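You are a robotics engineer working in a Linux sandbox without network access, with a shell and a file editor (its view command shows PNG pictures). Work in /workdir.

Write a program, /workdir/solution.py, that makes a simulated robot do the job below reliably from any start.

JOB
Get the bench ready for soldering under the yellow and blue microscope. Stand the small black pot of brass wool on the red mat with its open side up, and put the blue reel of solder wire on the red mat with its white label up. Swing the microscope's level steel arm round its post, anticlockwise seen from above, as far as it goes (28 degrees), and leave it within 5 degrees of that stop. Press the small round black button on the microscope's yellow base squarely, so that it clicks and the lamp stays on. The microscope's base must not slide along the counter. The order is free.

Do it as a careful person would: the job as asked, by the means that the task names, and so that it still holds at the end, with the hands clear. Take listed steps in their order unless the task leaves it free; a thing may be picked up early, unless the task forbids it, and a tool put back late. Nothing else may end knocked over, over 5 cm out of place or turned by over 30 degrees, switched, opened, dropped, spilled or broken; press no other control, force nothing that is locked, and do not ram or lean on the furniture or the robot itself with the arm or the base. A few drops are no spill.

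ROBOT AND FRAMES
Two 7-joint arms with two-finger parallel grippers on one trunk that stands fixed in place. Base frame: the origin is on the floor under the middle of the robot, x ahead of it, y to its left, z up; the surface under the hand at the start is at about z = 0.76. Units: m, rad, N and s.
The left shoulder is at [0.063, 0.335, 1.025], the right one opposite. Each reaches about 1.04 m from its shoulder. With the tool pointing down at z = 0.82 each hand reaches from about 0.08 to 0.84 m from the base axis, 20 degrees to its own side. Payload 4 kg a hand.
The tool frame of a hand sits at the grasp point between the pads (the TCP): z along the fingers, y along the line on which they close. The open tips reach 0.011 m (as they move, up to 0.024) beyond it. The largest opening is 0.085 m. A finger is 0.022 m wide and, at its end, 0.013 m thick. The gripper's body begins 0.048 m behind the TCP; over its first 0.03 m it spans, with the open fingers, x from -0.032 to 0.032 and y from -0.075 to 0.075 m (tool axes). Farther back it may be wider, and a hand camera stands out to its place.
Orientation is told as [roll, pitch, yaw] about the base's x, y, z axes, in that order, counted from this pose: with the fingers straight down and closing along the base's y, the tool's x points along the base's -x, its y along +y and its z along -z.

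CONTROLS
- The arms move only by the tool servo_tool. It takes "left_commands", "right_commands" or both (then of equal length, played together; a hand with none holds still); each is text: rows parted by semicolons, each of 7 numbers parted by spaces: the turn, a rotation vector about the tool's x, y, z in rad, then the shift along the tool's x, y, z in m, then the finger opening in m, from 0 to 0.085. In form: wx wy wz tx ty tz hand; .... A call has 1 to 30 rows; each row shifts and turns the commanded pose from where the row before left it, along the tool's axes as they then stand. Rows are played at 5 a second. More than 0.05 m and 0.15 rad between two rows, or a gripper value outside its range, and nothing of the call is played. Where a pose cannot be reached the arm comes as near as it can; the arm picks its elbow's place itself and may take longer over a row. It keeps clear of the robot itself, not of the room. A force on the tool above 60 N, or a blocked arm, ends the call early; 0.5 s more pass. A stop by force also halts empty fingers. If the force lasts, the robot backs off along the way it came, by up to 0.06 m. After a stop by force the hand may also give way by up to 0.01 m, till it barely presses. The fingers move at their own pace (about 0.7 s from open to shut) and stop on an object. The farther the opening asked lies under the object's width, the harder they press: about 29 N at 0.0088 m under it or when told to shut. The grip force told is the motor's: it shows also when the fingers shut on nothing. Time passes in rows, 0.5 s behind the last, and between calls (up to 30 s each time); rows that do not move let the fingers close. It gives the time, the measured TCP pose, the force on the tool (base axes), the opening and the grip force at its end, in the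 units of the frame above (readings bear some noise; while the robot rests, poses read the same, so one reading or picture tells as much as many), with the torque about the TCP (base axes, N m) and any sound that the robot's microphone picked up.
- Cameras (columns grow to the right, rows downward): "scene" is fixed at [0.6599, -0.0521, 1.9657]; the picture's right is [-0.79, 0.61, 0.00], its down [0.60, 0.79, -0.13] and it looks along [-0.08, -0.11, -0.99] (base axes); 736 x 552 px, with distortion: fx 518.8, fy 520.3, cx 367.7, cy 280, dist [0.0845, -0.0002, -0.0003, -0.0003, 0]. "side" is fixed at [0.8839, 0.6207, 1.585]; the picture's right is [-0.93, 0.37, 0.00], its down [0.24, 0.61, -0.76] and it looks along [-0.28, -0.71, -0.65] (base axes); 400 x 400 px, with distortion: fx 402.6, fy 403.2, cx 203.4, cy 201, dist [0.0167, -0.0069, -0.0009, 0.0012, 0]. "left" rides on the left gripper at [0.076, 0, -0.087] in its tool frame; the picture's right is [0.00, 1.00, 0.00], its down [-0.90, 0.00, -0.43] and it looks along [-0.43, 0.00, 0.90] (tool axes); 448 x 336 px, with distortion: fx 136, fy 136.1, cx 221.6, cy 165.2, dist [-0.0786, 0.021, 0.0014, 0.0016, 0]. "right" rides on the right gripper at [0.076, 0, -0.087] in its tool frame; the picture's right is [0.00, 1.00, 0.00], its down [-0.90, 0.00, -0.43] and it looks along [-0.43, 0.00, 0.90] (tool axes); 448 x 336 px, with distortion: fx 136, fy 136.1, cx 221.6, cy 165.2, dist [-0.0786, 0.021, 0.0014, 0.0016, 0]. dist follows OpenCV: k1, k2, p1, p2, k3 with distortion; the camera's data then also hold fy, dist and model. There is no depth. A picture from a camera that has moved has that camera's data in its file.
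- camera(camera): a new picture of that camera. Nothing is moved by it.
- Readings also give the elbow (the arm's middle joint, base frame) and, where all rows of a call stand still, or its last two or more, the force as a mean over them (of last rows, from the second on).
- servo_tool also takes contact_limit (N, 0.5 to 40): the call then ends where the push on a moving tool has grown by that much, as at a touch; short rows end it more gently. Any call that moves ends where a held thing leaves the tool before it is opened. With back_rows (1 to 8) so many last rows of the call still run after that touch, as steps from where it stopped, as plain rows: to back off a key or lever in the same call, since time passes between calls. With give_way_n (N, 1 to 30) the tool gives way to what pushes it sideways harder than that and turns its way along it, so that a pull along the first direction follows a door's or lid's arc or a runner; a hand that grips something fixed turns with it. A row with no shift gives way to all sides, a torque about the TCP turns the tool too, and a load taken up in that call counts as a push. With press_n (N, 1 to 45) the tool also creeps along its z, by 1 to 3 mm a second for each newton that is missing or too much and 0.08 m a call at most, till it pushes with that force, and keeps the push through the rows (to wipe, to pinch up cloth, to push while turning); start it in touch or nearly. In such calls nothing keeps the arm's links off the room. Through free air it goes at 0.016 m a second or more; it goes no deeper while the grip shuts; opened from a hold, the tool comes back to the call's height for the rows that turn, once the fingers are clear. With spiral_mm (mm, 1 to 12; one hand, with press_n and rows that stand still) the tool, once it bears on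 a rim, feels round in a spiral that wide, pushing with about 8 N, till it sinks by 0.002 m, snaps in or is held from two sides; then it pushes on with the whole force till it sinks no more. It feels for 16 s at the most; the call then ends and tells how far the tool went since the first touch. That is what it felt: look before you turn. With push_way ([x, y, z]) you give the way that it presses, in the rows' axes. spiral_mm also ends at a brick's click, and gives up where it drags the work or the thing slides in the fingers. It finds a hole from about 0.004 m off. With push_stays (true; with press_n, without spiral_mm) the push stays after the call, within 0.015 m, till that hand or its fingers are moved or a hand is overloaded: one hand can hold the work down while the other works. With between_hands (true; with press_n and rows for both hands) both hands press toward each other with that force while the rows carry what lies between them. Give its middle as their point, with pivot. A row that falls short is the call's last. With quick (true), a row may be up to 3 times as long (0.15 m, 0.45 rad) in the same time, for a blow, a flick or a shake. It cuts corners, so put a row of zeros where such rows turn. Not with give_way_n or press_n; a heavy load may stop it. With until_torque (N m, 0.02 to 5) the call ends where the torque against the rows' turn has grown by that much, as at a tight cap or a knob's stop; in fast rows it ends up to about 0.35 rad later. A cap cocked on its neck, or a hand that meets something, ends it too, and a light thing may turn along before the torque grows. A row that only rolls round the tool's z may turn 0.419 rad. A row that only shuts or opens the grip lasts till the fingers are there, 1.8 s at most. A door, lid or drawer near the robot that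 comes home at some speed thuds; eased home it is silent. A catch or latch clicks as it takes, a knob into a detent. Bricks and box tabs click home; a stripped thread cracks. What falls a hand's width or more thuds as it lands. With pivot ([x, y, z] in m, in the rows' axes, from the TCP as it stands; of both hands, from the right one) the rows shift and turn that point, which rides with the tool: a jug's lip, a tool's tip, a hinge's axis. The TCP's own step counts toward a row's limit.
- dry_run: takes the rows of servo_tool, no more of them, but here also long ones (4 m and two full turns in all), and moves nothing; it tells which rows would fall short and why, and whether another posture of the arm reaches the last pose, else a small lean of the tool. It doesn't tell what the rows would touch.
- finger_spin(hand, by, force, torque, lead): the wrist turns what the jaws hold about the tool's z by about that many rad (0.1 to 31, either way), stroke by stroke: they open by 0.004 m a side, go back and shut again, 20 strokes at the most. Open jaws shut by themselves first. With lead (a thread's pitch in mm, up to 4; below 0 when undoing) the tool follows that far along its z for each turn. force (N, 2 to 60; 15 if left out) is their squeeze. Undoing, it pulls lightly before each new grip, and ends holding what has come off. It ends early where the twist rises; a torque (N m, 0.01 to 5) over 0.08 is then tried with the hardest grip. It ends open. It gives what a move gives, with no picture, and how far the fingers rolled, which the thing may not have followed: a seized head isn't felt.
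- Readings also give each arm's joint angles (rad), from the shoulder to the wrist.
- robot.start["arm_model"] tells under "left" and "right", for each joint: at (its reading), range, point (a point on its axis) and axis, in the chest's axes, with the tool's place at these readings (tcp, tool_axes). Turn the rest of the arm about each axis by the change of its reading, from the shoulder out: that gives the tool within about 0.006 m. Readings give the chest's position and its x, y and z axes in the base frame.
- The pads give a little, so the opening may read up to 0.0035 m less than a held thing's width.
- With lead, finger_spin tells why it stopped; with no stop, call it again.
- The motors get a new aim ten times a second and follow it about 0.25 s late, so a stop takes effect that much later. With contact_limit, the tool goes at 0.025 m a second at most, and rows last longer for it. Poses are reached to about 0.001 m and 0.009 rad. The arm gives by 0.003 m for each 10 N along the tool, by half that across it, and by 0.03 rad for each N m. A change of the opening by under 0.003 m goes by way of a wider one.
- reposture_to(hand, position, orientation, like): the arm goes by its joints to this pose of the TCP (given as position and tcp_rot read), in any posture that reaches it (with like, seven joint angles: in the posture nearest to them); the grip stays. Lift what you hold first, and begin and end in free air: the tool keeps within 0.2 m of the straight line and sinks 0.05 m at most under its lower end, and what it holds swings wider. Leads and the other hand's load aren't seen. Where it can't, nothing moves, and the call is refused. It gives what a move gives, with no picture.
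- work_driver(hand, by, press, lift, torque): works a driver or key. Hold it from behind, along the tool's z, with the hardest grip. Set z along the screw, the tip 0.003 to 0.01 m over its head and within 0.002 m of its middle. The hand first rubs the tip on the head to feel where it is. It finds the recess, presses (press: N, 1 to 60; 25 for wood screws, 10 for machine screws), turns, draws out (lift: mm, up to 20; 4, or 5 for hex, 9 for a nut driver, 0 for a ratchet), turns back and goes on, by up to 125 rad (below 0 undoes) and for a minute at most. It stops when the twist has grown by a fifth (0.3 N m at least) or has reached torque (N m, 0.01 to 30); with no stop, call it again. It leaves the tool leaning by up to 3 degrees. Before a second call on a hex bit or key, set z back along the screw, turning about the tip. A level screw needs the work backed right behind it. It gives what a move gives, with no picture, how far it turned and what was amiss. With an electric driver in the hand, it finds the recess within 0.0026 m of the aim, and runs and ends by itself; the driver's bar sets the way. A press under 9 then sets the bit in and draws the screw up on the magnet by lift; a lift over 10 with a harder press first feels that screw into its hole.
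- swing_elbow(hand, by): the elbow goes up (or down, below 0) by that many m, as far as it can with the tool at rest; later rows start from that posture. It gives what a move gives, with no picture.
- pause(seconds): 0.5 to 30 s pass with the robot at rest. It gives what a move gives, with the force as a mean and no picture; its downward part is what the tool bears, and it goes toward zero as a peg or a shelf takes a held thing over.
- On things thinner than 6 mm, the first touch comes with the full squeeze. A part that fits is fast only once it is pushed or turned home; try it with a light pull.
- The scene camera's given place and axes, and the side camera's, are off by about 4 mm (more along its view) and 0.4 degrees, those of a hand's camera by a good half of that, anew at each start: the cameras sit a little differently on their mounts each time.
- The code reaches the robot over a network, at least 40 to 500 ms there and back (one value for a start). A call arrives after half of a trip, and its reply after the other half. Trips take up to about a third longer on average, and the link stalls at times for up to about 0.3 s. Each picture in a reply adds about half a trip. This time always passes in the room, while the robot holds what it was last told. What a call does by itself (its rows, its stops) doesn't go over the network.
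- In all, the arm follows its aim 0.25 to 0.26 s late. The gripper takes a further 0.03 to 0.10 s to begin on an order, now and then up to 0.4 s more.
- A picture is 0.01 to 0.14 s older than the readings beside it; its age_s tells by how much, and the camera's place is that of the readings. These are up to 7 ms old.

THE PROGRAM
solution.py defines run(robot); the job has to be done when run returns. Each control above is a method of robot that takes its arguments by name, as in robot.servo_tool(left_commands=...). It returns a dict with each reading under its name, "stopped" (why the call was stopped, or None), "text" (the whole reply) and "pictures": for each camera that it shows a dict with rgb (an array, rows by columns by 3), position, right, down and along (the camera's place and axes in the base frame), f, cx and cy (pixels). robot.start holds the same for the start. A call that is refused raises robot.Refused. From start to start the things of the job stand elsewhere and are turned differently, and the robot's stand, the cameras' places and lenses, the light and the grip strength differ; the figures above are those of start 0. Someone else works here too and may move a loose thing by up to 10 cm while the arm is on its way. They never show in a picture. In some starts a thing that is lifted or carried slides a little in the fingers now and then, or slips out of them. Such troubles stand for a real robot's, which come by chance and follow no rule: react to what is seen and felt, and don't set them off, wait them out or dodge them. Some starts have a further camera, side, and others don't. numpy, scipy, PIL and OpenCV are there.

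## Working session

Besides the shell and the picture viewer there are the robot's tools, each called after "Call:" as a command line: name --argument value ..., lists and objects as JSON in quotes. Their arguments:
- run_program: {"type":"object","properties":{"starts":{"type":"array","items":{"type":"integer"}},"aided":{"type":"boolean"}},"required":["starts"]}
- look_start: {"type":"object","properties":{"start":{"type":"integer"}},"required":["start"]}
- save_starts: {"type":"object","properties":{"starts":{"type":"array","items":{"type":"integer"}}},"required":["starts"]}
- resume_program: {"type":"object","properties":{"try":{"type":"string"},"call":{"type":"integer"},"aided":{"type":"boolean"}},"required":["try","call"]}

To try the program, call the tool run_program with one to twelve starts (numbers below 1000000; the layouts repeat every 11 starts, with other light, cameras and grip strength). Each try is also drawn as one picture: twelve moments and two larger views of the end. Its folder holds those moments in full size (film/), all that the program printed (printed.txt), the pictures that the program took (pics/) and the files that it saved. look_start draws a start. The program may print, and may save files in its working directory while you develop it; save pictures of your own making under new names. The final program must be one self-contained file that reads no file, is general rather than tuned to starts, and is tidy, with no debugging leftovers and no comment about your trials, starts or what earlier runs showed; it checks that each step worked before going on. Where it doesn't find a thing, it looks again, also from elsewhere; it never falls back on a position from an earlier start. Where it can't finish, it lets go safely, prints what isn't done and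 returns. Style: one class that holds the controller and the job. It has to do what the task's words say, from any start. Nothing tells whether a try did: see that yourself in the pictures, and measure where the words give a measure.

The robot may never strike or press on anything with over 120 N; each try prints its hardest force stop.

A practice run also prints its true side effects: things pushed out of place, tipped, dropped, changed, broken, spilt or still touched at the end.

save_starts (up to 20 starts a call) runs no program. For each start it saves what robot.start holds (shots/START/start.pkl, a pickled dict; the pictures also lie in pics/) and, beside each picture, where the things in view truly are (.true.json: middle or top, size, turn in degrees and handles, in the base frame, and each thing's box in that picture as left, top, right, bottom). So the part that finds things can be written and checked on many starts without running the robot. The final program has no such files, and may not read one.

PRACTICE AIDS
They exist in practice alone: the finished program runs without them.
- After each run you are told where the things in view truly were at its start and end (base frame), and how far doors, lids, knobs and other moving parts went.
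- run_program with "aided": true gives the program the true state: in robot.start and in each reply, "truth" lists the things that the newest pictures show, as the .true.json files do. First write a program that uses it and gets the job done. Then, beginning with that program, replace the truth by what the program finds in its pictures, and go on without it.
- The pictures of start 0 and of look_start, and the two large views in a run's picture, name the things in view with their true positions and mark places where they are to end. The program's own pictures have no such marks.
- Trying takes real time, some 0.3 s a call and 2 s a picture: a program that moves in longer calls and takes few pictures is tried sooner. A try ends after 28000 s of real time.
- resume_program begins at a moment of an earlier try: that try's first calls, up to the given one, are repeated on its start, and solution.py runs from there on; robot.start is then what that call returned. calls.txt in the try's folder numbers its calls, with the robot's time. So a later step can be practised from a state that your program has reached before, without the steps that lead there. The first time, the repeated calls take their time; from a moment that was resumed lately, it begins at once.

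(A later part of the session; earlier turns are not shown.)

```bash
cd /workdir; md5sum solution.py; ls dev; cat dev/build.sh; wc -l dev/main.py; sed -n 1,420p dev/main.py
```

```text
2ed9ac494b4514e88dd9a3a01e3732cf  solution.py
ang.pkl
build.sh
common.py
data.py
e1.py
e2.py
e3.py
f1.out
f2.out
fake.py
geo.py
geo_body.py
lib.py
main.py
main_v1.py
main_v2.py
main_v3.py
main_v4.py
mat.pkl
mosaic.py
pics.py
servo_fit.py
solution_22of22.py
summ.py
t1.out
t1.py
t2.py
t3.py
t4.py
t5.py
t_49.py
t_49b.py
t_align.py
t_ang.py
t_ang2.py
t_end.py
t_feas1.py
t_feas2.py
t_feas3.py
t_feas4.py
t_feas5.py
t_lamp2.py
t_lamp3.py
t_lamp4.py
t_lamp5.py
t_lamp6.py
t_mat.py
t_mat0.py
t_mat1.py
t_mat2.py
t_park.py
t_pot.py
t_pot2.py
t_room.py
t_routes.py
t_tail.py
times.py
v1.py
v2.py
v3.py
v4.py
v5.py
x1.py
x_drop.py
x_state.py
z.py
#!/bin/bash
# build.sh [extra.py]  -> dev version;  build.sh final -> without the debug lines
cd /workdir
if [ "$1" = final ]; then grep -v '# DEBUG$' dev/main.py > solution.py; else cat dev/main.py "$@" > solution.py; fi
python -c "import ast;ast.parse(open('/workdir/solution.py').read())"
1242 dev/main.py
"""Gets the bench ready for soldering under the microscope.

The lamp's button is pressed, the microscope's arm is swung to its stop, and then the reel of solder
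and the pot of brass wool are carried to bare places on the red mat. The mat lies too far off for a
hand that points down, so both are gripped with the hand nearly level and go in low, under the
microscope's arm. A thing that lies awkwardly for that grip is first turned or shifted from above.
Every move is rehearsed on a model of the robot and the microscope, and at the end each step is
checked once more.

Poses are 4 x 4 matrices of the tool frame. A place is (x, y, yaw) on the bench. A solid is a cylinder
(one end, other end, radius). A pattern is a list of (shade, points): where a thing shows which colour.
"""
import itertools
from collections import namedtuple

import cv2
import numpy as np
from scipy import ndimage
from scipy.sparse import coo_matrix
from scipy.sparse.csgraph import dijkstra
from scipy.spatial.transform import Rotation

DEGREE = np.pi / 180
UP = np.array([0.0, 0.0, 1.0])
BENCH = 0.76
HANDS = ("right", "left")
WIDE_OPEN, FINGER_THICKNESS = 0.085, 0.013
TOOL_DOWN = np.diag([-1.0, 1.0, -1.0])

# Spheres (x, y, z, radius) that cover the hand, in the tool frame, and the sizes of the arm.
HAND_SPHERES = np.array(
    [(0, 0, 0.005, 0.028), (0, 0, -0.075, 0.038), (-0.04, 0, -0.1, 0.025), (0.082, 0, -0.096, 0.023)]
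    + [(0, side * y, z, 0.02) for side in (-1, 1) for y, z in ((0.04, 0), (0.06, -0.04), (0.06, -0.075))]
    + [(0.055, y, -0.15, 0.026) for y in (-0.025, 0.025)]
    + [(0, 0, z, 0.043) for z in (-0.12, -0.155, -0.19, -0.225, -0.26)]
    + [(0, 0, -0.31, 0.055)])
UPPER_ARM, FOREARM, WRIST_TO_TCP, LINK_RADIUS = 0.421, 0.314, 0.31, 0.052

# The microscope, with the foot of its post as origin.
BASE_LOW, BASE_HIGH, BASE_TOP = np.array([-0.05, -0.06]), np.array([0.15, 0.13]), 0.022
PLATE_LOW, PLATE_HIGH = np.array([-0.04, -0.052]), np.array([0.14, 0.122])
BUTTON = np.array([-0.01, 0.095, 0.024])
ROD_HEIGHT, ROD_RADIUS, HEAD_REACH, TRAVEL = 0.262, 0.01, 0.352, 28 * DEGREE
STAND_SOLIDS = [((0, 0, 0), (0, 0, 0.34), 0.013), ((0, 0, 0), (0, 0, 0.04), 0.025),
                ((0, 0, 0.2), (0, 0, 0.29), 0.025)]
ARM_SOLIDS = [((0, 0, ROD_HEIGHT), (0.27, 0, ROD_HEIGHT), ROD_RADIUS),
              ((0.289, -0.008, 0.21), (0.289, -0.008, 0.295), 0.038),
              ((HEAD_REACH, 0, 0.112), (HEAD_REACH, 0, 0.29), 0.046),
              ((0.38, 0, 0.25), (0.38, 0, 0.37), 0.048)]
MAT_TOP = 0.005

# How the pot and the reel are held and carried.
CARRY_DIP, BEYOND_TCP, STAND_OFF = 23 * DEGREE, 0.007, 0.055
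BENCH_LIFT, MAT_LIFT, ENTRY_HEIGHT = 0.035, 0.02, 0.26
MAP_CORNER, MAP_SHAPE, MAP_CELL = np.array([0.15, -0.9]), (250, 450), 0.004


def ramp(value, low, high):
    return np.clip((value - low) / (high - low), 0, 1)


def wrap(angle):
    return (angle + np.pi) % (2 * np.pi) - np.pi


def heading(angle):
    return np.stack([np.cos(angle), np.sin(angle), np.zeros_like(angle)], -1)


def lattice(*axes):
    return np.stack(np.meshgrid(*axes, indexing="ij"), -1)


def rings(radii, height, count=16):
    circle = heading(np.arange(count) * 2 * np.pi / count)
    return np.concatenate([radius * circle + height * UP for radius in radii])


def patch(xs, ys, height):
    return lattice(np.linspace(*xs), np.linspace(*ys), [height]).reshape(-1, 3)


def plate_outline(outward):
    low, high = PLATE_LOW, PLATE_HIGH
    return np.concatenate([
        patch((low[0] - outward, high[0] + outward, 2), (low[1] + 0.015, high[1] - 0.015, 12), BASE_TOP),
        patch((low[0] + 0.015, high[0] - 0.015, 12), (low[1] - outward, high[1] + outward, 2), BASE_TOP)])


def put(points, place):
    """Takes points from the axes of one or more places on the bench to the base frame."""
    x, y, yaw = np.moveaxis(np.asarray(place, float), -1, 0)[..., None]
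    u, v, height = np.asarray(points, float).T
    cos, sin = np.cos(yaw), np.sin(yaw)
    return np.stack([x + u * cos - v * sin, y + u * sin + v * cos, 0 * x + BENCH + height], -1)


def tool_pose(point, azimuth, dip):
    """The pose whose fingers point toward azimuth and dip below level, with the camera on top."""
    fingers = np.cos(dip) * heading(azimuth) - np.sin(dip) * UP
    across = heading(azimuth - np.pi / 2)
    pose = np.zeros(np.shape(point)[:-1] + (4, 4))
    for column, value in enumerate((np.cross(across, fingers), across, fingers, point)):
        pose[..., :3, column] = value
    pose[..., 3, 3] = 1
    return pose


def level_pose(place, height):
    """The carrying pose, at this height over the bench, for a thing at this place."""
    point = put([(-BEYOND_TCP, 0, 0)], place)[..., 0, :] + np.multiply.outer(height, UP)
    return tool_pose(point, np.asarray(place)[..., 2], CARRY_DIP)


def raised(pose, z):
    pose = pose.copy()
    pose[2, 3] = z
    return pose


def behind(place, distance):
    return place - distance * heading(place[..., 2])


def hand_spheres(poses):
    return HAND_SPHERES[:, :3] @ poses[:, :3, :3].transpose(0, 2, 1) + poses[:, None, :3, 3]


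def subdivide(path, step, turn=0.1):
    """Adds poses to a path until no two in a row differ by more than step and turn."""
    poses = [path[0]]
    for start, end in zip(path[:-1], path[1:]):
        shift = end[:3, 3] - start[:3, 3]
        twist = Rotation.from_matrix(start[:3, :3].T @ end[:3, :3]).as_rotvec()
        count = int(np.ceil(max(np.linalg.norm(shift) / step, np.linalg.norm(twist) / turn, 1e-3)))
        for share in np.arange(1, count + 1) / count:
            pose = start.copy()
            pose[:3, 3] += share * shift
            pose[:3, :3] = start[:3, :3] @ Rotation.from_rotvec(share * twist).as_matrix()
            poses.append(pose)
    return np.array(poses)


def gap(points, solids):
    """The distance from each point to the nearest solid."""
    nearest = np.full(points.shape[:-1], np.inf)
    for start, end, radius in solids:
        length = np.linalg.norm(end - start)
        offset = points - (start + end) / 2
        along = offset @ (end - start) / length
        across = np.sqrt(np.maximum(np.einsum("...i,...i", offset, offset) - along ** 2, 0))
        beyond = np.maximum(np.abs(along) - length / 2, 0)
        nearest = np.minimum(nearest, np.hypot(np.maximum(across - radius, 0), beyond))
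    return nearest


Thing = namedtuple("Thing", "name radius height grip_height least_score pattern")
POT = Thing("pot of brass wool", 0.026, 0.028, 0.025, 0.32, [
    ("brass", rings((0.006, 0.012), 0.025, 8)),
    ("brass", rings((0.016, 0.018), 0.025)),
    ("dark", rings((0.023, 0.0245), 0.028)),
    ("light", rings((0.038,), 0.014))])
REEL = Thing("reel of solder", 0.024, 0.022, 0.023, 0.47, [
    ("white", rings((0.008, 0.015, 0.0175), 0.022)),
    ("blue", rings((0.0205, 0.0228), 0.022)),
    ("not blue", rings((0.036,), 0.011))])
LABEL_PATTERN = [
    ("ink", np.concatenate([patch((-0.007, 0.007, 8), (y, y + 0.002, 2), REEL.height)
                            for y in (-0.008, -0.001, 0.006)])),
    ("ink", np.concatenate([patch((x, x + 0.003, 3), (0.006, 0.008, 2), REEL.height) for x in (-0.012, 0.009)])),
    ("not ink", np.concatenate([patch((-0.007, 0.007, 8), (-0.0035, 0.0035, 2), REEL.height),
                                patch((-0.012, 0.012, 2), (-0.007, 0.0, 4), REEL.height)]))]
TAIL_FROM_LABEL, TAIL_TOLERANCE = 217 * DEGREE, 33 * DEGREE
PLATE_MIDDLE = np.append((PLATE_LOW + PLATE_HIGH) / 2, 0)
PLATE_PATTERN = [("yellow", rings((0.03, 0.055, 0.075), BASE_TOP, 12)),
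                 ("not yellow", rings((0.135,), BASE_TOP))]
BASE_PATTERN = [
    ("yellow", np.concatenate([plate_outline(-0.0015), plate_outline(-0.005)]) - PLATE_MIDDLE),
    ("not yellow", np.concatenate([plate_outline(0.0015), plate_outline(0.005)]) - PLATE_MIDDLE),
    ("not yellow", np.concatenate([patch((0.028, 0.064, 4), (0.056, 0.104, 4), BASE_TOP),
                                   rings((0.018,), 0.03), rings((0.003,), 0, 6) + BUTTON]) - PLATE_MIDDLE)]
BUTTON_PATTERN = [("not yellow", rings((0.003, 0.006, 0.0075), BUTTON[2])),
                  ("yellow", rings((0.0095, 0.011, 0.014), BASE_TOP))]
ARM_PATTERN = [
    ("blue", np.concatenate([patch((0.27, 0.3, 4), (-0.02, 0.02, 9), height) for height in (0.25, 0.27, 0.293)])),
    ("yellow", np.concatenate([rings((0.02, 0.032, 0.038), height) for height in (0.24, 0.28)]) + (HEAD_REACH, 0, 0))]


class SolderingBench:
    def __init__(self, robot):
        self.robot = robot
        self.reading = robot.start
        self.aim = {hand: self.tcp(hand) for hand in HANDS}
        self.opening = dict.fromkeys(HANDS, WIDE_OPEN)
        self.arms = {hand: self.read_arm_model(hand) for hand in HANDS}
        self.parked = set()
        self.random = np.random.default_rng(0)
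        self.base = None
        self.arm_angle = self.stop_angle = self.rest_angle = None
        self.scene_shift = np.zeros(3)
        self.close_view = self.lit_view = None
        self.mat = np.zeros(MAP_SHAPE, bool)
        self.bare_mat = self.to_mat = None
        self.bench = self.clutter = self.tall = None
        self.places = {}
        self.failed_grips = []
        self.corrections = {POT.name: 2, REEL.name: 2}
        self.tail = None
        xs, ys = (corner + MAP_CELL * np.arange(count) for corner, count in zip(MAP_CORNER, MAP_SHAPE))
        self.map_points = lattice(xs, ys, [BENCH])[:, :, 0]

    # ------------------------------------------------------------------ the model of the arms

    def read_arm_model(self, hand):
        start = self.robot.start
        model, axes, chest = start["arm_model"][hand], np.array(start["chest axes"]), np.array(start["chest position"])
        tool = np.eye(4)
        tool[:3, :3] = Rotation.from_matrix((np.array(model["tool_axes"]) @ axes).T).as_matrix()
        tool[:3, 3] = np.array(model["tcp"]) @ axes + chest
        directions = np.array(model["axis"]) @ axes
        return {"at": np.array(model["at"]), "range": np.array(model["range"]).T, "tool": tool,
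                "point": np.array(model["point"]) @ axes + chest,
                "axis": directions / np.linalg.norm(directions, axis=1, keepdims=True)}

    def tcp(self, hand):
        pose = np.eye(4)
        pose[:3, :3] = Rotation.from_euler("xyz", self.reading[hand + "_tcp_rot"]).as_matrix() @ TOOL_DOWN
        pose[:3, 3] = self.reading[hand + "_position"]
        return pose

    def joints(self, hand):
        return np.array([self.reading[hand + "_joint angles"]])

    def chain(self, hand, postures):
        """The tool's pose, and the joints' points and axes, for each posture."""
        arm = self.arms[hand]
        frame = np.tile(np.eye(4), (len(postures), 1, 1))
        joint = frame.copy()
        points, axes = [], []
        for point, axis, angle in zip(arm["point"], arm["axis"], (postures - arm["at"]).T):
            points.append(frame[:, :3, :3] @ point + frame[:, :3, 3])
            axes.append(frame[:, :3, :3] @ axis)
            joint[:, :3, :3] = Rotation.from_rotvec(angle[:, None] * axis).as_matrix()
            joint[:, :3, 3] = point - joint[:, :3, :3] @ point
            frame = frame @ joint
        return frame @ arm["tool"], np.stack(points, 1), np.stack(axes, 1)

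    def reach(self, hand, postures, pose, rounds):
        """Takes each posture to the pose with the least joint motion, as the robot's servo does."""
        low, high = self.arms[hand]["range"]
        for _ in range(rounds):
            tool, points, axes = self.chain(hand, postures)
            turn = Rotation.from_matrix(pose[:3, :3] @ tool[:, :3, :3].transpose(0, 2, 1)).as_rotvec()
            error = np.concatenate([pose[:3, 3] - tool[:, :3, 3], 0.3 * turn], 1)
            effect = np.concatenate([np.cross(axes, tool[:, None, :3, 3] - points), 0.3 * axes], 2)
            damped = effect.transpose(0, 2, 1) @ effect + 1e-4 * np.eye(6)
            change = (effect @ np.linalg.solve(damped, error[..., None]))[..., 0]
            change /= np.maximum(1, np.abs(change).max(1, keepdims=True) / 0.3)
            postures = np.clip(postures + change, low + 0.08, high - 0.08)
        return postures, np.linalg.norm(error, axis=1) < 0.002

    def microscope_solids(self, with_arm=True):
        """Until the microscope is found, the whole far part of the bench counts as filled up to its height."""
        if self.base is None:
            return [(np.array([1.5, 0, 0]), np.array([1.5, 0, BENCH + 0.37]), 1.0)]
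        solids = [(*put([start, end], self.base), radius) for start, end, radius in STAND_SOLIDS]
        if with_arm:
            place = (*self.base[:2], self.arm_angle)
            solids += [(*put([start, end], place), radius) for start, end, radius in ARM_SOLIDS]
        return solids

    def trunk_solids(self):
        shoulders = [self.arms[hand]["point"][1] for hand in HANDS]
        return [(0 * UP, 2 * UP, 0.045)] + [(point * (1, 1, 0), point + 0.06 * UP, 0.06) for point in shoulders]

    def clearance(self, hand, postures, solids, hand_low=False):
        """How near each posture comes to the solids, the robot itself and what may stand on the bench."""
        other = HANDS[hand == HANDS[0]]
        other_tool, other_points, _ = self.chain(other, self.joints(other))
        corners = [*other_points[0, [1, 3, 5]], other_tool[0, :3, 3]]
        solids = solids + list(zip(corners[:-1], corners[1:], (0.07, 0.07, 0.1)))
        tool, points, _ = self.chain(hand, postures)
        shoulder, elbow, wrist = (points[:, [i]] for i in (1, 3, 5))
        share = np.linspace(0, 1, 9)[:, None]
        upper_arm, forearm = elbow + share[:6] * (shoulder - elbow), elbow + share * (wrist - elbow)
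        links = np.concatenate([upper_arm, forearm], 1)
        spheres = hand_spheres(tool)
        radii = HAND_SPHERES[:, 3]
        gaps = [gap(spheres, solids + self.trunk_solids()) - radii,
                gap(links, solids + self.trunk_solids()[:1]) - LINK_RADIUS,
                np.linalg.norm(spheres[:, None] - upper_arm[:, :, None], axis=3).min(1) - radii - LINK_RADIUS,
                links[..., 2] - LINK_RADIUS - (BENCH + 0.05)]
        if not hand_low:
            gaps.append(spheres[..., 2] - radii - (BENCH + 0.15))
        return np.concatenate(gaps, 1).min(1)

    def rehearse(self, hand, postures, path, solids):
        """Rates how well the arm follows the path from each posture: below 0 it can't do so safely."""
        trace, able = [], np.ones(len(postures), bool)
        for pose in subdivide(path, 0.02):
            postures, reached = self.reach(hand, postures, pose, 3)
            able &= reached
            trace.append(postures)
        trace = np.array(trace)
        room = self.clearance(hand, trace.reshape(-1, 7), solids, hand_low=True).reshape(len(trace), -1).min(0)
        low, high = self.arms[hand]["range"]
        slack = np.minimum(trace - low, high - trace).min((0, 2))
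        elbow = self.chain(hand, trace.reshape(-1, 7))[1][:, 3, 2].reshape(len(trace), -1).min(0)
        rating = 100 * np.minimum(room, 0.035) + 3 * np.minimum(slack, 0.35) + 4 * (elbow - BENCH)
        return np.where(able & (room > 0.008) & (slack > 0.1), rating, -1)

    def joint_route(self, hand, goal):
        """Postures that lead to the goal through free air: straight, or by the best of many detours."""
        start, solids = self.joints(hand)[0], self.microscope_solids()
        detours = (start + goal) / 2 + self.random.normal(0, 1, (240, 7)) * np.linspace(0, 0.9, 240)[:, None]
        low, high = self.arms[hand]["range"]
        detours = np.clip(detours, low + 0.15, high - 0.15)
        ends = np.array([start, goal])
        room_at_ends = self.clearance(hand, ends, solids)
        share = np.linspace(0, 1, 25)[:, None]
        for batch in np.split(detours, [1, 40, 120]):
            trace = np.concatenate([end + share * (batch[:, None] - end) for end in ends], 1).reshape(-1, 7)
            from_ends = np.abs(trace[:, None] - ends).max(2)
            needed = np.minimum((room_at_ends - 0.003 + 0.02 * from_ends).min(1), 0.045)
            free = (self.clearance(hand, trace, solids) > needed).reshape(len(batch), -1).all(1)
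            if free.any():
                return [batch[free.argmax()], goal]
        return None

    # ------------------------------------------------------------------ moving

    def follow(self, hand, path, step=0.03, turn=0.1, **options):
        """Moves the tool from its present aim through the poses. Tells why it stopped early, if it did."""
        poses = subdivide([self.aim[hand], *path], step, turn)
        moves = np.linalg.inv(poses[:-1]) @ poses[1:]
        rows = np.column_stack([Rotation.from_matrix(moves[:, :3, :3]).as_rotvec(), moves[:, :3, 3],
                                np.full(len(moves), self.opening[hand])])
        self.parked.discard(hand)
        for first in range(0, len(rows), 30):
            text = "; ".join(" ".join(f"{value:.5f}" for value in row) for row in rows[first:first + 30])
            self.reading = self.robot.servo_tool(**{hand + "_commands": text}, **options)
            self.aim[hand] = poses[min(first + 30, len(rows))]
            if self.reading["stopped"]:
                self.aim[hand] = self.tcp(hand)
                return self.reading["stopped"]
        return None

    def move(self, hand, path, step=0.03, **options):
        stopped = self.follow(hand, path, step, **options)
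        if stopped:
            raise RuntimeError(f"the {hand} hand was stopped: {stopped}")

    def set_fingers(self, hand, opening):
        self.opening[hand] = opening
        self.follow(hand, [self.aim[hand]] * 2)

    def postures_for(self, hand, paths, with_arm=True):
        """The best postures from which the arm can follow one of the paths, each with that path's index."""
        now, (low, high) = self.joints(hand), self.arms[hand]["range"]
        options = []
        for index, path in enumerate(paths):
            seeds = np.concatenate([now, self.random.uniform(0.8 * low, 0.8 * high, (159, 7))])
            postures, reached = self.reach(hand, seeds, path[0], 40)
            postures = postures[reached]
            if len(postures):
                postures = postures[self.clearance(hand, postures, self.microscope_solids()) > 0.03]
            if len(postures):
                rating = self.rehearse(hand, postures, path, self.microscope_solids(with_arm))
                worth = rating - 0.1 * np.abs(postures - now).sum(1)
                options += [(worth[i], index, postures[i]) for i in np.flatnonzero(rating >= 0)]
        return [option[1:] for option in sorted(options, key=lambda option: -option[0])[:8]]

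    def get_ready(self, hand, paths, with_arm=True):
        """Brings the arm to the start of the path that suits it best. Gives that path's index, or None."""
        for index, posture in self.postures_for(hand, paths, with_arm):
            route = self.joint_route(hand, posture)
            if route is not None and self.repose(hand, route):
                self.move(hand, paths[index][:1])
                return index
        return None

    def repose(self, hand, route):
        """Goes by the joints, in steps short enough for the robot to keep to the rehearsed way."""
        self.parked.discard(hand)
        for goal in route:
            start = self.joints(hand)[0]
            count = int(np.ceil(np.abs(goal - start).max() / 0.7 - 0.02))
            for posture in np.linspace(start, goal, count + 1)[1:]:
                pose = self.chain(hand, posture[None])[0][0]
                angles = Rotation.from_matrix(pose[:3, :3] @ TOOL_DOWN).as_euler("xyz")
                try:
                    self.reading = self.robot.reposture_to(
                        hand=hand, position=pose[:3, 3].tolist(), orientation=angles.tolist(), like=posture.tolist())
                except self.robot.Refused:
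                    return False
                self.aim[hand] = pose
                if self.reading["stopped"]:
                    self.aim[hand] = self.tcp(hand)
                    raise RuntimeError(f"the {hand} arm was stopped: {self.reading['stopped']}")
        return True

    def any_hand_ready(self, paths, with_arm=True):
        """Gets one hand ready for one of the paths. Gives that hand and the path's index, or None for both."""
        for hand in HANDS:
            self.park(but=hand)
            index = self.get_ready(hand, paths, with_arm)
            if index is not None:
                return hand, index
        return None, None

    def park(self, but=None):
        """Takes the arms out to their sides, clear of the work and of the cameras' view."""
        for hand in HANDS:
            if hand != but and hand not in self.parked:
                side = np.sign(self.arms[hand]["point"][1][1])
                point = np.array([0.33, 0.6 * side, BENCH + 0.45])
                paths = [[tool_pose(point, azimuth * DEGREE, 85 * DEGREE)] for azimuth in (-120, -60, 0, 60, 120, 180)]
                if self.get_ready(hand, paths) is None:
                    raise RuntimeError(f"the {hand} arm has no free way aside")
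                self.parked.add(hand)
```

```bash
cd /workdir; sed -n 420,830p dev/main.py
```

```text
                self.parked.add(hand)

    # ------------------------------------------------------------------ seeing

    def look(self, camera):
        if camera in HANDS:
            self.reading = self.robot.pause(seconds=0.5)
        return self.read_picture(camera, self.robot.camera(camera=camera)["pictures"][camera])

    def read_picture(self, camera, picture):
        """Adds to a picture how well each pixel fits each shade, with the bench top taken as white."""
        view = {key: np.array(picture[key], float) for key in ("position", "right", "down", "along", "cx", "cy")}
        view.update(camera=camera, fx=picture["f"], fy=picture.get("fy", picture["f"]),
                    dist=picture.get("dist", (0, 0, 0, 0, 0)),
                    solids=[] if self.base is None else self.microscope_solids())
        if camera == "scene":
            view["position"] += self.scene_shift
        rgb = np.asarray(picture["rgb"], np.float32)
        palest = rgb.min(2)
        rgb = rgb / np.median(rgb[palest >= np.percentile(palest, 85)], axis=0)
        red, green, blue = np.moveaxis(rgb, 2, 0)
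        top, bottom, brightness = rgb.max(2), rgb.min(2), rgb.sum(2)
        warm = (np.minimum(red, green) - blue) / (top + 0.1) * (red > green)
        shades = {
            "yellow": ramp(warm, 0.05, 0.45) * ramp(top, 0.3, 0.5),
            "brass": ramp(warm, 0.06, 0.26) * ramp(top, 1.1, 0.8),
            "blue": ramp((blue - red) / (top + 0.1), 0.08, 0.35),
            "red": ramp((red - np.maximum(green, blue)) / (top + 0.1), 0.3, 0.5),
            "dark": ramp(top, 0.6, 0.3) * ramp(warm, 0.35, 0.1),
            "light": ramp(top, 0.2, 0.5) * ramp(warm, 0.3, 0.15),
            "white": ramp(bottom, 0.3, 0.7) * ramp(top - bottom, 0.35, 0.1),
            "bare": ramp(bottom, 0.65, 0.8) * ramp(top - bottom, 0.12, 0.06),
            "ink": ramp(1 - brightness / (ndimage.grey_closing(brightness, 5) + 0.1), 0.02, 0.3),
            "brightness": brightness}
        view["shades"] = {**shades, **{"not " + shade: 1 - shades[shade] for shade in ("yellow", "blue", "red", "ink")}}
        return view

    @staticmethod
    def project(view, points):
        offset = points - view["position"]
        depth = np.maximum(offset @ view["along"], 1e-6)
        x, y = (np.clip(offset @ view[axis] / depth, -3, 3) for axis in ("right", "down"))
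        k1, k2, p1, p2, k3 = view["dist"]
        r2 = x * x + y * y
        scale = 1 + r2 * (k1 + r2 * (k2 + r2 * k3))
        column = view["cx"] + view["fx"] * (x * scale + 2 * p1 * x * y + p2 * (r2 + 2 * x * x))
        row = view["cy"] + view["fy"] * (y * scale + 2 * p2 * x * y + p1 * (r2 + 2 * y * y))
        return np.where(r2 < 9, row, -9), column

    def sample(self, view, shade, points):
        return ndimage.map_coordinates(view["shades"][shade], self.project(view, points), order=1)

    def visible(self, view, points):
        """Which points lie in the picture, behind neither the fingers nor the microscope."""
        seen = self.sample(view, "brightness", points) > 0
        if view["camera"] in HANDS:
            seen &= self.project(view, points)[0] < view["cy"] + 0.08 * view["fy"]
        if view["solids"]:
            rays = view["position"] - points[seen]
            length, run = np.linalg.norm(rays, axis=1), np.zeros(len(rays))
            for _ in range(24):
                room = gap(points[seen] + rays * (run / length)[:, None], view["solids"])
                run = np.minimum(run + room, length)
            seen[seen] = run >= length
        return seen

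    def match(self, view, pattern, places, stands):
        level = self.support(places[:, :2])[:, None, None] * UP if stands else 0
        score = np.ones(len(places))
        for shade, points in pattern:
            score *= self.sample(view, shade, put(points, places) + level).mean(1)
        return score

    def fit(self, view, pattern, guess, span, turn=0.0, stands=False):
        """The place within span and turn of the guess where the pattern fits best, and its score.

        A thing that stands is sought at the height of what lies under it.
        """
        place = np.array(guess, float)
        for span, step, turn, turn_step in ((span, 0.004, turn, 3 * DEGREE),
                                            (min(span, 0.005), 0.001, min(turn, 3 * DEGREE), 0.4 * DEGREE)):
            shifts = step * np.arange(-int(span / step), int(span / step) + 1)
            turns = turn_step * np.arange(-int(turn / turn_step), int(turn / turn_step) + 1)
            places = place + lattice(shifts, shifts, turns).reshape(-1, 3)
            score = self.match(view, pattern, places, stands)
            place = places[score.argmax()]
        weight = np.maximum(score - 0.95 * score.max(), 1e-12)
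        return weight @ places / weight.sum(), score.max()

    @staticmethod
    def map_value(chart, points):
        cells = np.moveaxis((points[..., :2] - MAP_CORNER) / MAP_CELL, -1, 0)
        return ndimage.map_coordinates(np.asarray(chart, float), cells, order=1)

    def disc(self, place, radius):
        return np.linalg.norm(self.map_points[..., :2] - place, axis=2) < radius

    def under_head(self, radius):
        return self.disc(self.base[:2] + HEAD_REACH * heading(self.arm_angle)[:2], radius)

    def chart(self, views, shade, height):
        """A map of where the bench shows this shade; the first view that sees a point decides."""
        known, chart = np.zeros(MAP_SHAPE, bool), np.zeros(MAP_SHAPE)
        for view in views:
            points = self.map_points[~known] + height * UP
            seen = self.visible(view, points)
            chart[~known] = seen * self.sample(view, shade, points)
            known[~known] = seen
        return chart

    def on_base(self, points, margin=0.0):
        offset = points[..., :2] - self.base[:2]
        local = np.stack([offset @ heading(self.base[2] + turn)[:2] for turn in (0, np.pi / 2)], -1)
        return ((local > BASE_LOW - margin) & (local < BASE_HIGH + margin)).all(-1)

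    def support(self, points):
        """The height over the bench of what lies under these points."""
        return np.where(self.on_base(points), BASE_TOP, MAT_TOP * self.map_value(self.mat, points))

    def overviews(self):
        """Ever more pictures of the bench: from the fixed cameras, then from the hands."""
        self.park()
        for camera in ("scene", "side"):
            if camera in self.robot.start["pictures"]:
                yield self.look(camera)
        poses = [tool_pose(np.array([0.35, y, BENCH + 0.4]), 0.0, 85 * DEGREE) for y in (-0.2, 0.2, -0.45)]
        if self.base is not None:
            poses[:0] = [tool_pose(put([offset], self.base)[0], self.base[2] + azimuth * DEGREE, 55 * DEGREE)
                         for offset, azimuth in (((-0.08, 0.2, 0.2), 0), ((0.2, -0.02, 0.2), 70))]
        for pose in poses:
            hand, _ = self.any_hand_ready([[pose]])
            if hand:
                yield self.look(hand)

    def find_base(self, view, guess=None):
        """The place of the microscope's base, or None."""
        if guess is None:
            places = self.map_points[::4, ::4].reshape(-1, 3) * (1, 1, 0)
            middle, turn = places[self.match(view, PLATE_PATTERN, places, False).argmax()], np.pi
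        else:
            middle, turn = (*put([PLATE_MIDDLE], guess)[0, :2], guess[2]), 6 * DEGREE
        middle, score = self.fit(view, BASE_PATTERN, middle, 0.032, turn)
        return np.append(put([-PLATE_MIDDLE], middle)[0, :2], middle[2]) if score > 0.2 else None

    def find_arm_angle(self, view, base):
        angles = np.arange(-180, 180, 0.25) * DEGREE
        score = self.match(view, ARM_PATTERN, lattice(base[:1], base[1:2], angles)[0, 0], False)
        weight = np.maximum(score - 0.8 * score.max(), 0)
        return np.angle(weight @ np.exp(1j * angles)) if score.max() > 0.15 else None

    def note_thing(self, view, thing, guess, span, expected):
        """Looks round the guess for the thing, the right way up, and notes its place. Gives the place, or None."""
        place, score = self.fit(view, thing.pattern, (*guess[:2], 0), span, stands=True)
        print("    score", thing.name, view["camera"], round(score, 2), np.round(place[:2], 4), self.reading["t"])  # DEBUG
        surprise = np.linalg.norm(place[:2] - guess[:2]) if expected else np.inf
        if score < thing.least_score * np.interp(surprise, (0.015, 0.06), (0.6, 1)):
            return None
        self.places[thing.name] = place[:2]
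        if thing is REEL and np.linalg.norm(view["position"] - put([REEL.height * UP], place)) < 0.22:
            label, score = self.fit(view, LABEL_PATTERN, place, 0.002, np.pi, stands=True)
            self.tail = label[2] + TAIL_FROM_LABEL if score > 0.06 else self.tail
            print("    label", round(label[2] / DEGREE), round(score, 3))  # DEBUG
        return place[:2]

    def find_close_by(self, hand, thing, guess):
        return self.note_thing(self.look(hand), thing, guess, 0.12, expected=True)

    def find_on_bench(self, view, thing):
        """Tells whether the thing's place is known: it is as noted, unless this view shows otherwise."""
        if thing.name in self.places:
            noted = (*self.places[thing.name], 0)
            hidden = not self.visible(view, put(rings((thing.radius + 0.012,), thing.height), noted)).all()
            if hidden or self.fit(view, thing.pattern, noted, 0.009, stands=True)[1] > 0.6 * thing.least_score:
                return True
            del self.places[thing.name]
        points = self.map_points.reshape(-1, 3)
        places = points[self.sample(view, thing.pattern[0][0], points + thing.height * UP) > 0.2] * (1, 1, 0)
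        score = self.match(view, thing.pattern, places, True)
        places, score = places[score > 0.05], score[score > 0.05]
        score *= self.visible(view, put([thing.height * UP], places)[:, 0])
        return score.any() and self.note_thing(view, thing, places[score.argmax()], 0.006, expected=False) is not None

    # ------------------------------------------------------------------ the microscope

    def locate_microscope(self):
        for view in self.overviews():
            rough = self.find_base(view)
            angle = None if rough is None else self.find_arm_angle(view, rough)
            if angle is not None:
                break
        else:
            raise RuntimeError("the microscope was not found")
        self.base, self.arm_angle, self.stop_angle = rough, angle, angle + TRAVEL
        for offset in ((-0.13, 0.1, 0.25), (-0.1, 0.16, 0.3), (-0.16, 0.02, 0.3)):
            hand, _ = self.any_hand_ready([[tool_pose(put([offset], rough)[0], rough[2], 65 * DEGREE)]])
            if hand:
                self.close_view = self.look(hand)
                exact = self.find_base(self.close_view, rough)
                if exact is not None:
                    break
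        else:
            raise RuntimeError("the microscope's base was not seen from close by")
        self.base = exact
        if view["camera"] == "scene":
            self.scene_shift = (put([PLATE_MIDDLE], exact) - put([PLATE_MIDDLE], rough))[0]
        print("microscope", np.round(rough, 4), np.round(exact, 4), np.degrees(angle))  # DEBUG

    def light_gain(self, before, after):
        """How much brighter the bench under the microscope's head has become, or None if it is hidden."""
        gains = []
        for area in (self.under_head(0.095), self.under_head(0.26) & ~self.under_head(0.18)):
            for place in self.places.values():
                area &= ~self.disc(place, 0.05)
            points = self.map_points[area]
            points = points[self.visible(before, points) & self.visible(after, points)]
            if len(points) < 40:
                return None
            then, now = (self.sample(view, "brightness", points) for view in (before, after))
            gains.append(np.median(now / then))
        return gains[0] / gains[1]

    def press_button(self, force):
        """One press from straight above with shut fingers. Tells whether it clicked."""
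        aside = put([BUTTON + (-0.1, 0.05, 0.05)], self.base)[0]
        button = put([BUTTON], self.base)[0]
        points = (aside + 0.2 * UP, aside, button + 0.05 * UP, button + 0.02 * UP)
        paths = [[tool_pose(point, self.base[2] + azimuth * DEGREE, np.pi / 2) for point in points]
                 for azimuth in (60, 100, 140, 180)]
        hand, index = self.any_hand_ready(paths)
        if not hand:
            raise RuntimeError("neither arm can safely reach the button")
        path = paths[index]
        try:
            self.opening[hand] = 0.06
            self.move(hand, path[1:2])
            for pose in (path[2], subdivide(path[1:3], 0.06)[1], path[1]):
                self.move(hand, [pose], 0.015)
                place, score = self.fit(self.look(hand), BUTTON_PATTERN, (*button[:2], 0), 0.016)
                print("button", np.round(place, 4), score)  # DEBUG
                if score > 0.4:
                    break
            else:
                raise RuntimeError("the button was not seen from close by")
            self.set_fingers(hand, 0.0)
            above, below = path[2].copy(), path[2].copy()
            above[:3, 3], below[:3, 3] = (*place[:2], button[2] + 0.034), (*place[:2], button[2] + 0.014)
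            self.move(hand, [path[2], above], 0.005)
            self.follow(hand, [below], 0.0007, contact_limit=force)
            print("pressed", self.reading.get("heard"), self.reading[hand + "_position"], self.reading[hand + "_wrist_force"])  # DEBUG
            clicked = "click" in str(self.reading.get("heard"))
            self.follow(hand, [above], 0.005)
            return clicked or "click" in str(self.reading.get("heard"))
        finally:
            self.follow(hand, path[2::-1], 0.02)
            self.set_fingers(hand, WIDE_OPEN)

    def switch_lamp_on(self):
        self.park()
        before = self.look("scene")
        self.lit_view and print("lamp still", self.light_gain(self.lit_view, before))  # DEBUG
        if self.lit_view and (self.light_gain(self.lit_view, before) or 1) > 0.96:
            return
        for force in (4, 6, 8, 10):
            clicked = self.press_button(force)
            self.park()
            after = self.look("scene")
            gain = self.light_gain(before, after)
            print("lamp", clicked, gain)  # DEBUG
            lit = clicked if gain is None else gain > (1.04 if clicked else 1.15)
            if lit:
                self.lit_view = after
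                return
            before = after
        raise RuntimeError("the lamp does not come on")

    def measure_arm_angle(self):
        for view in self.overviews():
            angle = self.find_arm_angle(view, self.base)
            if angle is not None:
                self.arm_angle = angle
                return angle
        raise RuntimeError("the microscope's arm was not found")

    def push_arm(self):
        """Pushes the arm round with a finger, the last part step by step. Gives the angle of its stop, if felt."""
        def astride(angle, radius=0.175, rise=0.002):
            return tool_pose(put([(radius, 0, ROD_HEIGHT + rise)], (*self.base[:2], angle))[0], angle, 50 * DEGREE)

        def push(angle):
            self.reading = self.robot.pause(seconds=0.5)
            return -np.dot(self.reading[hand + "_mean force"], heading(angle + np.pi / 2))

        start, stop, lead = self.arm_angle, self.stop_angle, 6 * DEGREE
        steps = stop + lead + np.arange(-3.0, 3.5, 0.3) * DEGREE
        arc = [astride(angle) for angle in np.linspace(start, steps[0], 16)]
        path = [astride(start, 0.12, 0.13), astride(start, 0.155, 0.05), *arc, astride(stop, 0.12, 0.13)]
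        hand, _ = self.any_hand_ready([path], with_arm=False)
        if not hand:
            raise RuntimeError("neither arm can safely reach it")
        try:
            self.opening[hand] = 0.056
            self.move(hand, path[1:2], 0.015)
            self.move(hand, arc[:1], 0.004, contact_limit=5)
            idle = push(start)
            self.move(hand, arc[1:], 0.003)
            for angle in steps:
                self.move(hand, [astride(angle)])
                force = push(angle) - idle
                force > 1.2 and print("  swing", round(np.degrees(angle - lead - start), 2), round(force, 2))  # DEBUG
                if force > 2.0:
                    seen = self.find_arm_angle(self.look("scene"), self.base)
                    return angle - lead if seen is None else seen
            return None
        finally:
            offset = self.tcp(hand)[:2, 3] - self.base[:2]
            self.arm_angle = angle = max(start, start + wrap(np.arctan2(offset[1], offset[0]) - lead - start))
            self.follow(hand, [astride(angle)], 0.003)
            self.follow(hand, [astride(angle, 0.155, 0.05), astride(angle, 0.12, 0.13)], 0.015)
            self.set_fingers(hand, WIDE_OPEN)

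    def resting_arm_angle(self):
        """The arm may drift back a little from its stop, so it is watched until it stands still."""
        angle = self.measure_arm_angle()
        for _ in range(10):
            self.reading = self.robot.pause(seconds=4)
            earlier, angle = angle, self.measure_arm_angle()
            print("  arm angle", np.degrees(angle), self.reading["t"])  # DEBUG
            if abs(angle - earlier) < 0.2 * DEGREE:
                break
        return angle

    def swing_arm(self):
        angle = self.measure_arm_angle()
        self.rest_angle and print("arm still", np.degrees([angle, self.rest_angle]))  # DEBUG
        if self.rest_angle is not None and wrap(self.rest_angle - angle) < 0.3 * DEGREE:
            return
        for _ in range(3):
            stop = self.push_arm()
            angle = self.resting_arm_angle()
            if self.lit_view:
                self.lit_view = self.look("scene")
            print("short", np.degrees([self.stop_angle, stop or 0, angle, (stop or 0) - angle]))  # DEBUG
            if stop is not None and wrap(stop - angle) < 5 * DEGREE:
                self.rest_angle = angle
                return
        raise RuntimeError("its stop was not felt" if stop is None else "it does not stay near its stop")

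    # ------------------------------------------------------------------ planning a carry

    def note_mat(self, red):
        """From a map of what is red, notes the mat's outline and its bare parts. Tells whether it is there."""
        solid = ndimage.binary_opening((red > 0.5) & self.under_head(0.3), iterations=2)
        labels, count = ndimage.label(ndimage.binary_dilation(solid, iterations=5))
        areas = ndimage.sum(solid, labels, range(count + 1)) * MAP_CELL ** 2
        if areas.max() < 0.008:
            return False
        cells = np.argwhere(solid & (labels == areas.argmax()))[:, ::-1]
        outline = cv2.boxPoints(cv2.minAreaRect(cells.astype(np.float32))).round().astype(np.int32)
        self.mat = cv2.fillConvexPoly(np.zeros(MAP_SHAPE, np.uint8), outline, 1) > 0
        self.to_mat = ndimage.distance_transform_edt(~self.mat) * MAP_CELL
        self.bare_mat = red * (self.to_mat < 0.01)
        return True

    def survey_mat(self):
        views = [self.close_view]
        for view in self.overviews():
            views.append(view)
            if self.note_mat(self.chart(views, "red", MAT_TOP)):
                return
        raise RuntimeError("the red mat was not found")

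    def align_mat(self, view):
        """Shifts the map of the mat, which was made from afar, to agree with a view from close by."""
        red = self.bare_mat > 0.5
        used = ndimage.binary_dilation(red, iterations=3) & ~ndimage.binary_erosion(red, iterations=3)
        used &= self.disc(view["position"][:2], 0.25)
        for place in self.places.values():
            used &= ~self.disc(place + 0.025 * view["along"][:2], 0.045)
        used[used] = self.visible(view, self.map_points[used])
        if min((used & red).sum(), (used & ~red).sum()) > 100:
            pattern = [(shade, self.map_points[used & part] + (MAT_TOP - BENCH) * UP)
                       for shade, part in (("red", red), ("not red", ~red))]
            shift, score = self.fit(view, pattern, (0, 0, 0), 0.016)
            print("  align", np.round(shift, 4), round(score, 2), (used & red).sum(), (used & ~red).sum())  # DEBUG
            if score > 0.5:
                self.note_mat(ndimage.shift(self.bare_mat, shift[:2] / MAP_CELL, order=1))

    def on_mat(self, thing):
        place = self.places.get(thing.name)
        return place is not None and self.mat[self.disc(place, thing.radius - 0.006)].all()

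    def rate_mat(self, thing):
        """Bare points on the mat, the thing's room to spare at each, and that with the other thing put in after it."""
        other = REEL if thing is POT else POT
        cells, step = np.argwhere(self.mat), MAP_CELL / 2
        low, high = MAP_CORNER + MAP_CELL * (cells.min(0) - 3), MAP_CORNER + MAP_CELL * (cells.max(0) + 3)
        points = lattice(np.arange(low[0], high[0], step), np.arange(low[1], high[1], step))
        bare = self.map_value(self.bare_mat, points) > 0.5
        rim = self.map_value(ndimage.binary_erosion(self.mat, iterations=3), points) < 0.5
        to_edge, to_clutter = (ndimage.distance_transform_edt(free, step) for free in (bare, bare | rim))
        room = np.minimum(to_edge + 0.001, to_clutter - 0.005)
        points, room = points[room > 0.02], room[room > 0.02]
        distance = np.linalg.norm(points - self.base[:2], axis=1)
        slack, spacing = np.minimum(room - thing.radius, 0.009), thing.radius + other.radius + 0.003
        if self.on_mat(other):
            merit = slack = np.minimum(slack, np.linalg.norm(points - self.places[other.name], axis=1) - spacing)
        else:
            apart = np.linalg.norm(points[:, None] - points, axis=2) - spacing
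            shared = np.minimum(apart, room - other.radius) - 0.02 * (distance > distance[:, None])
            merit = np.minimum(slack, shared.max(1, initial=-1))
        return points, slack, merit
```

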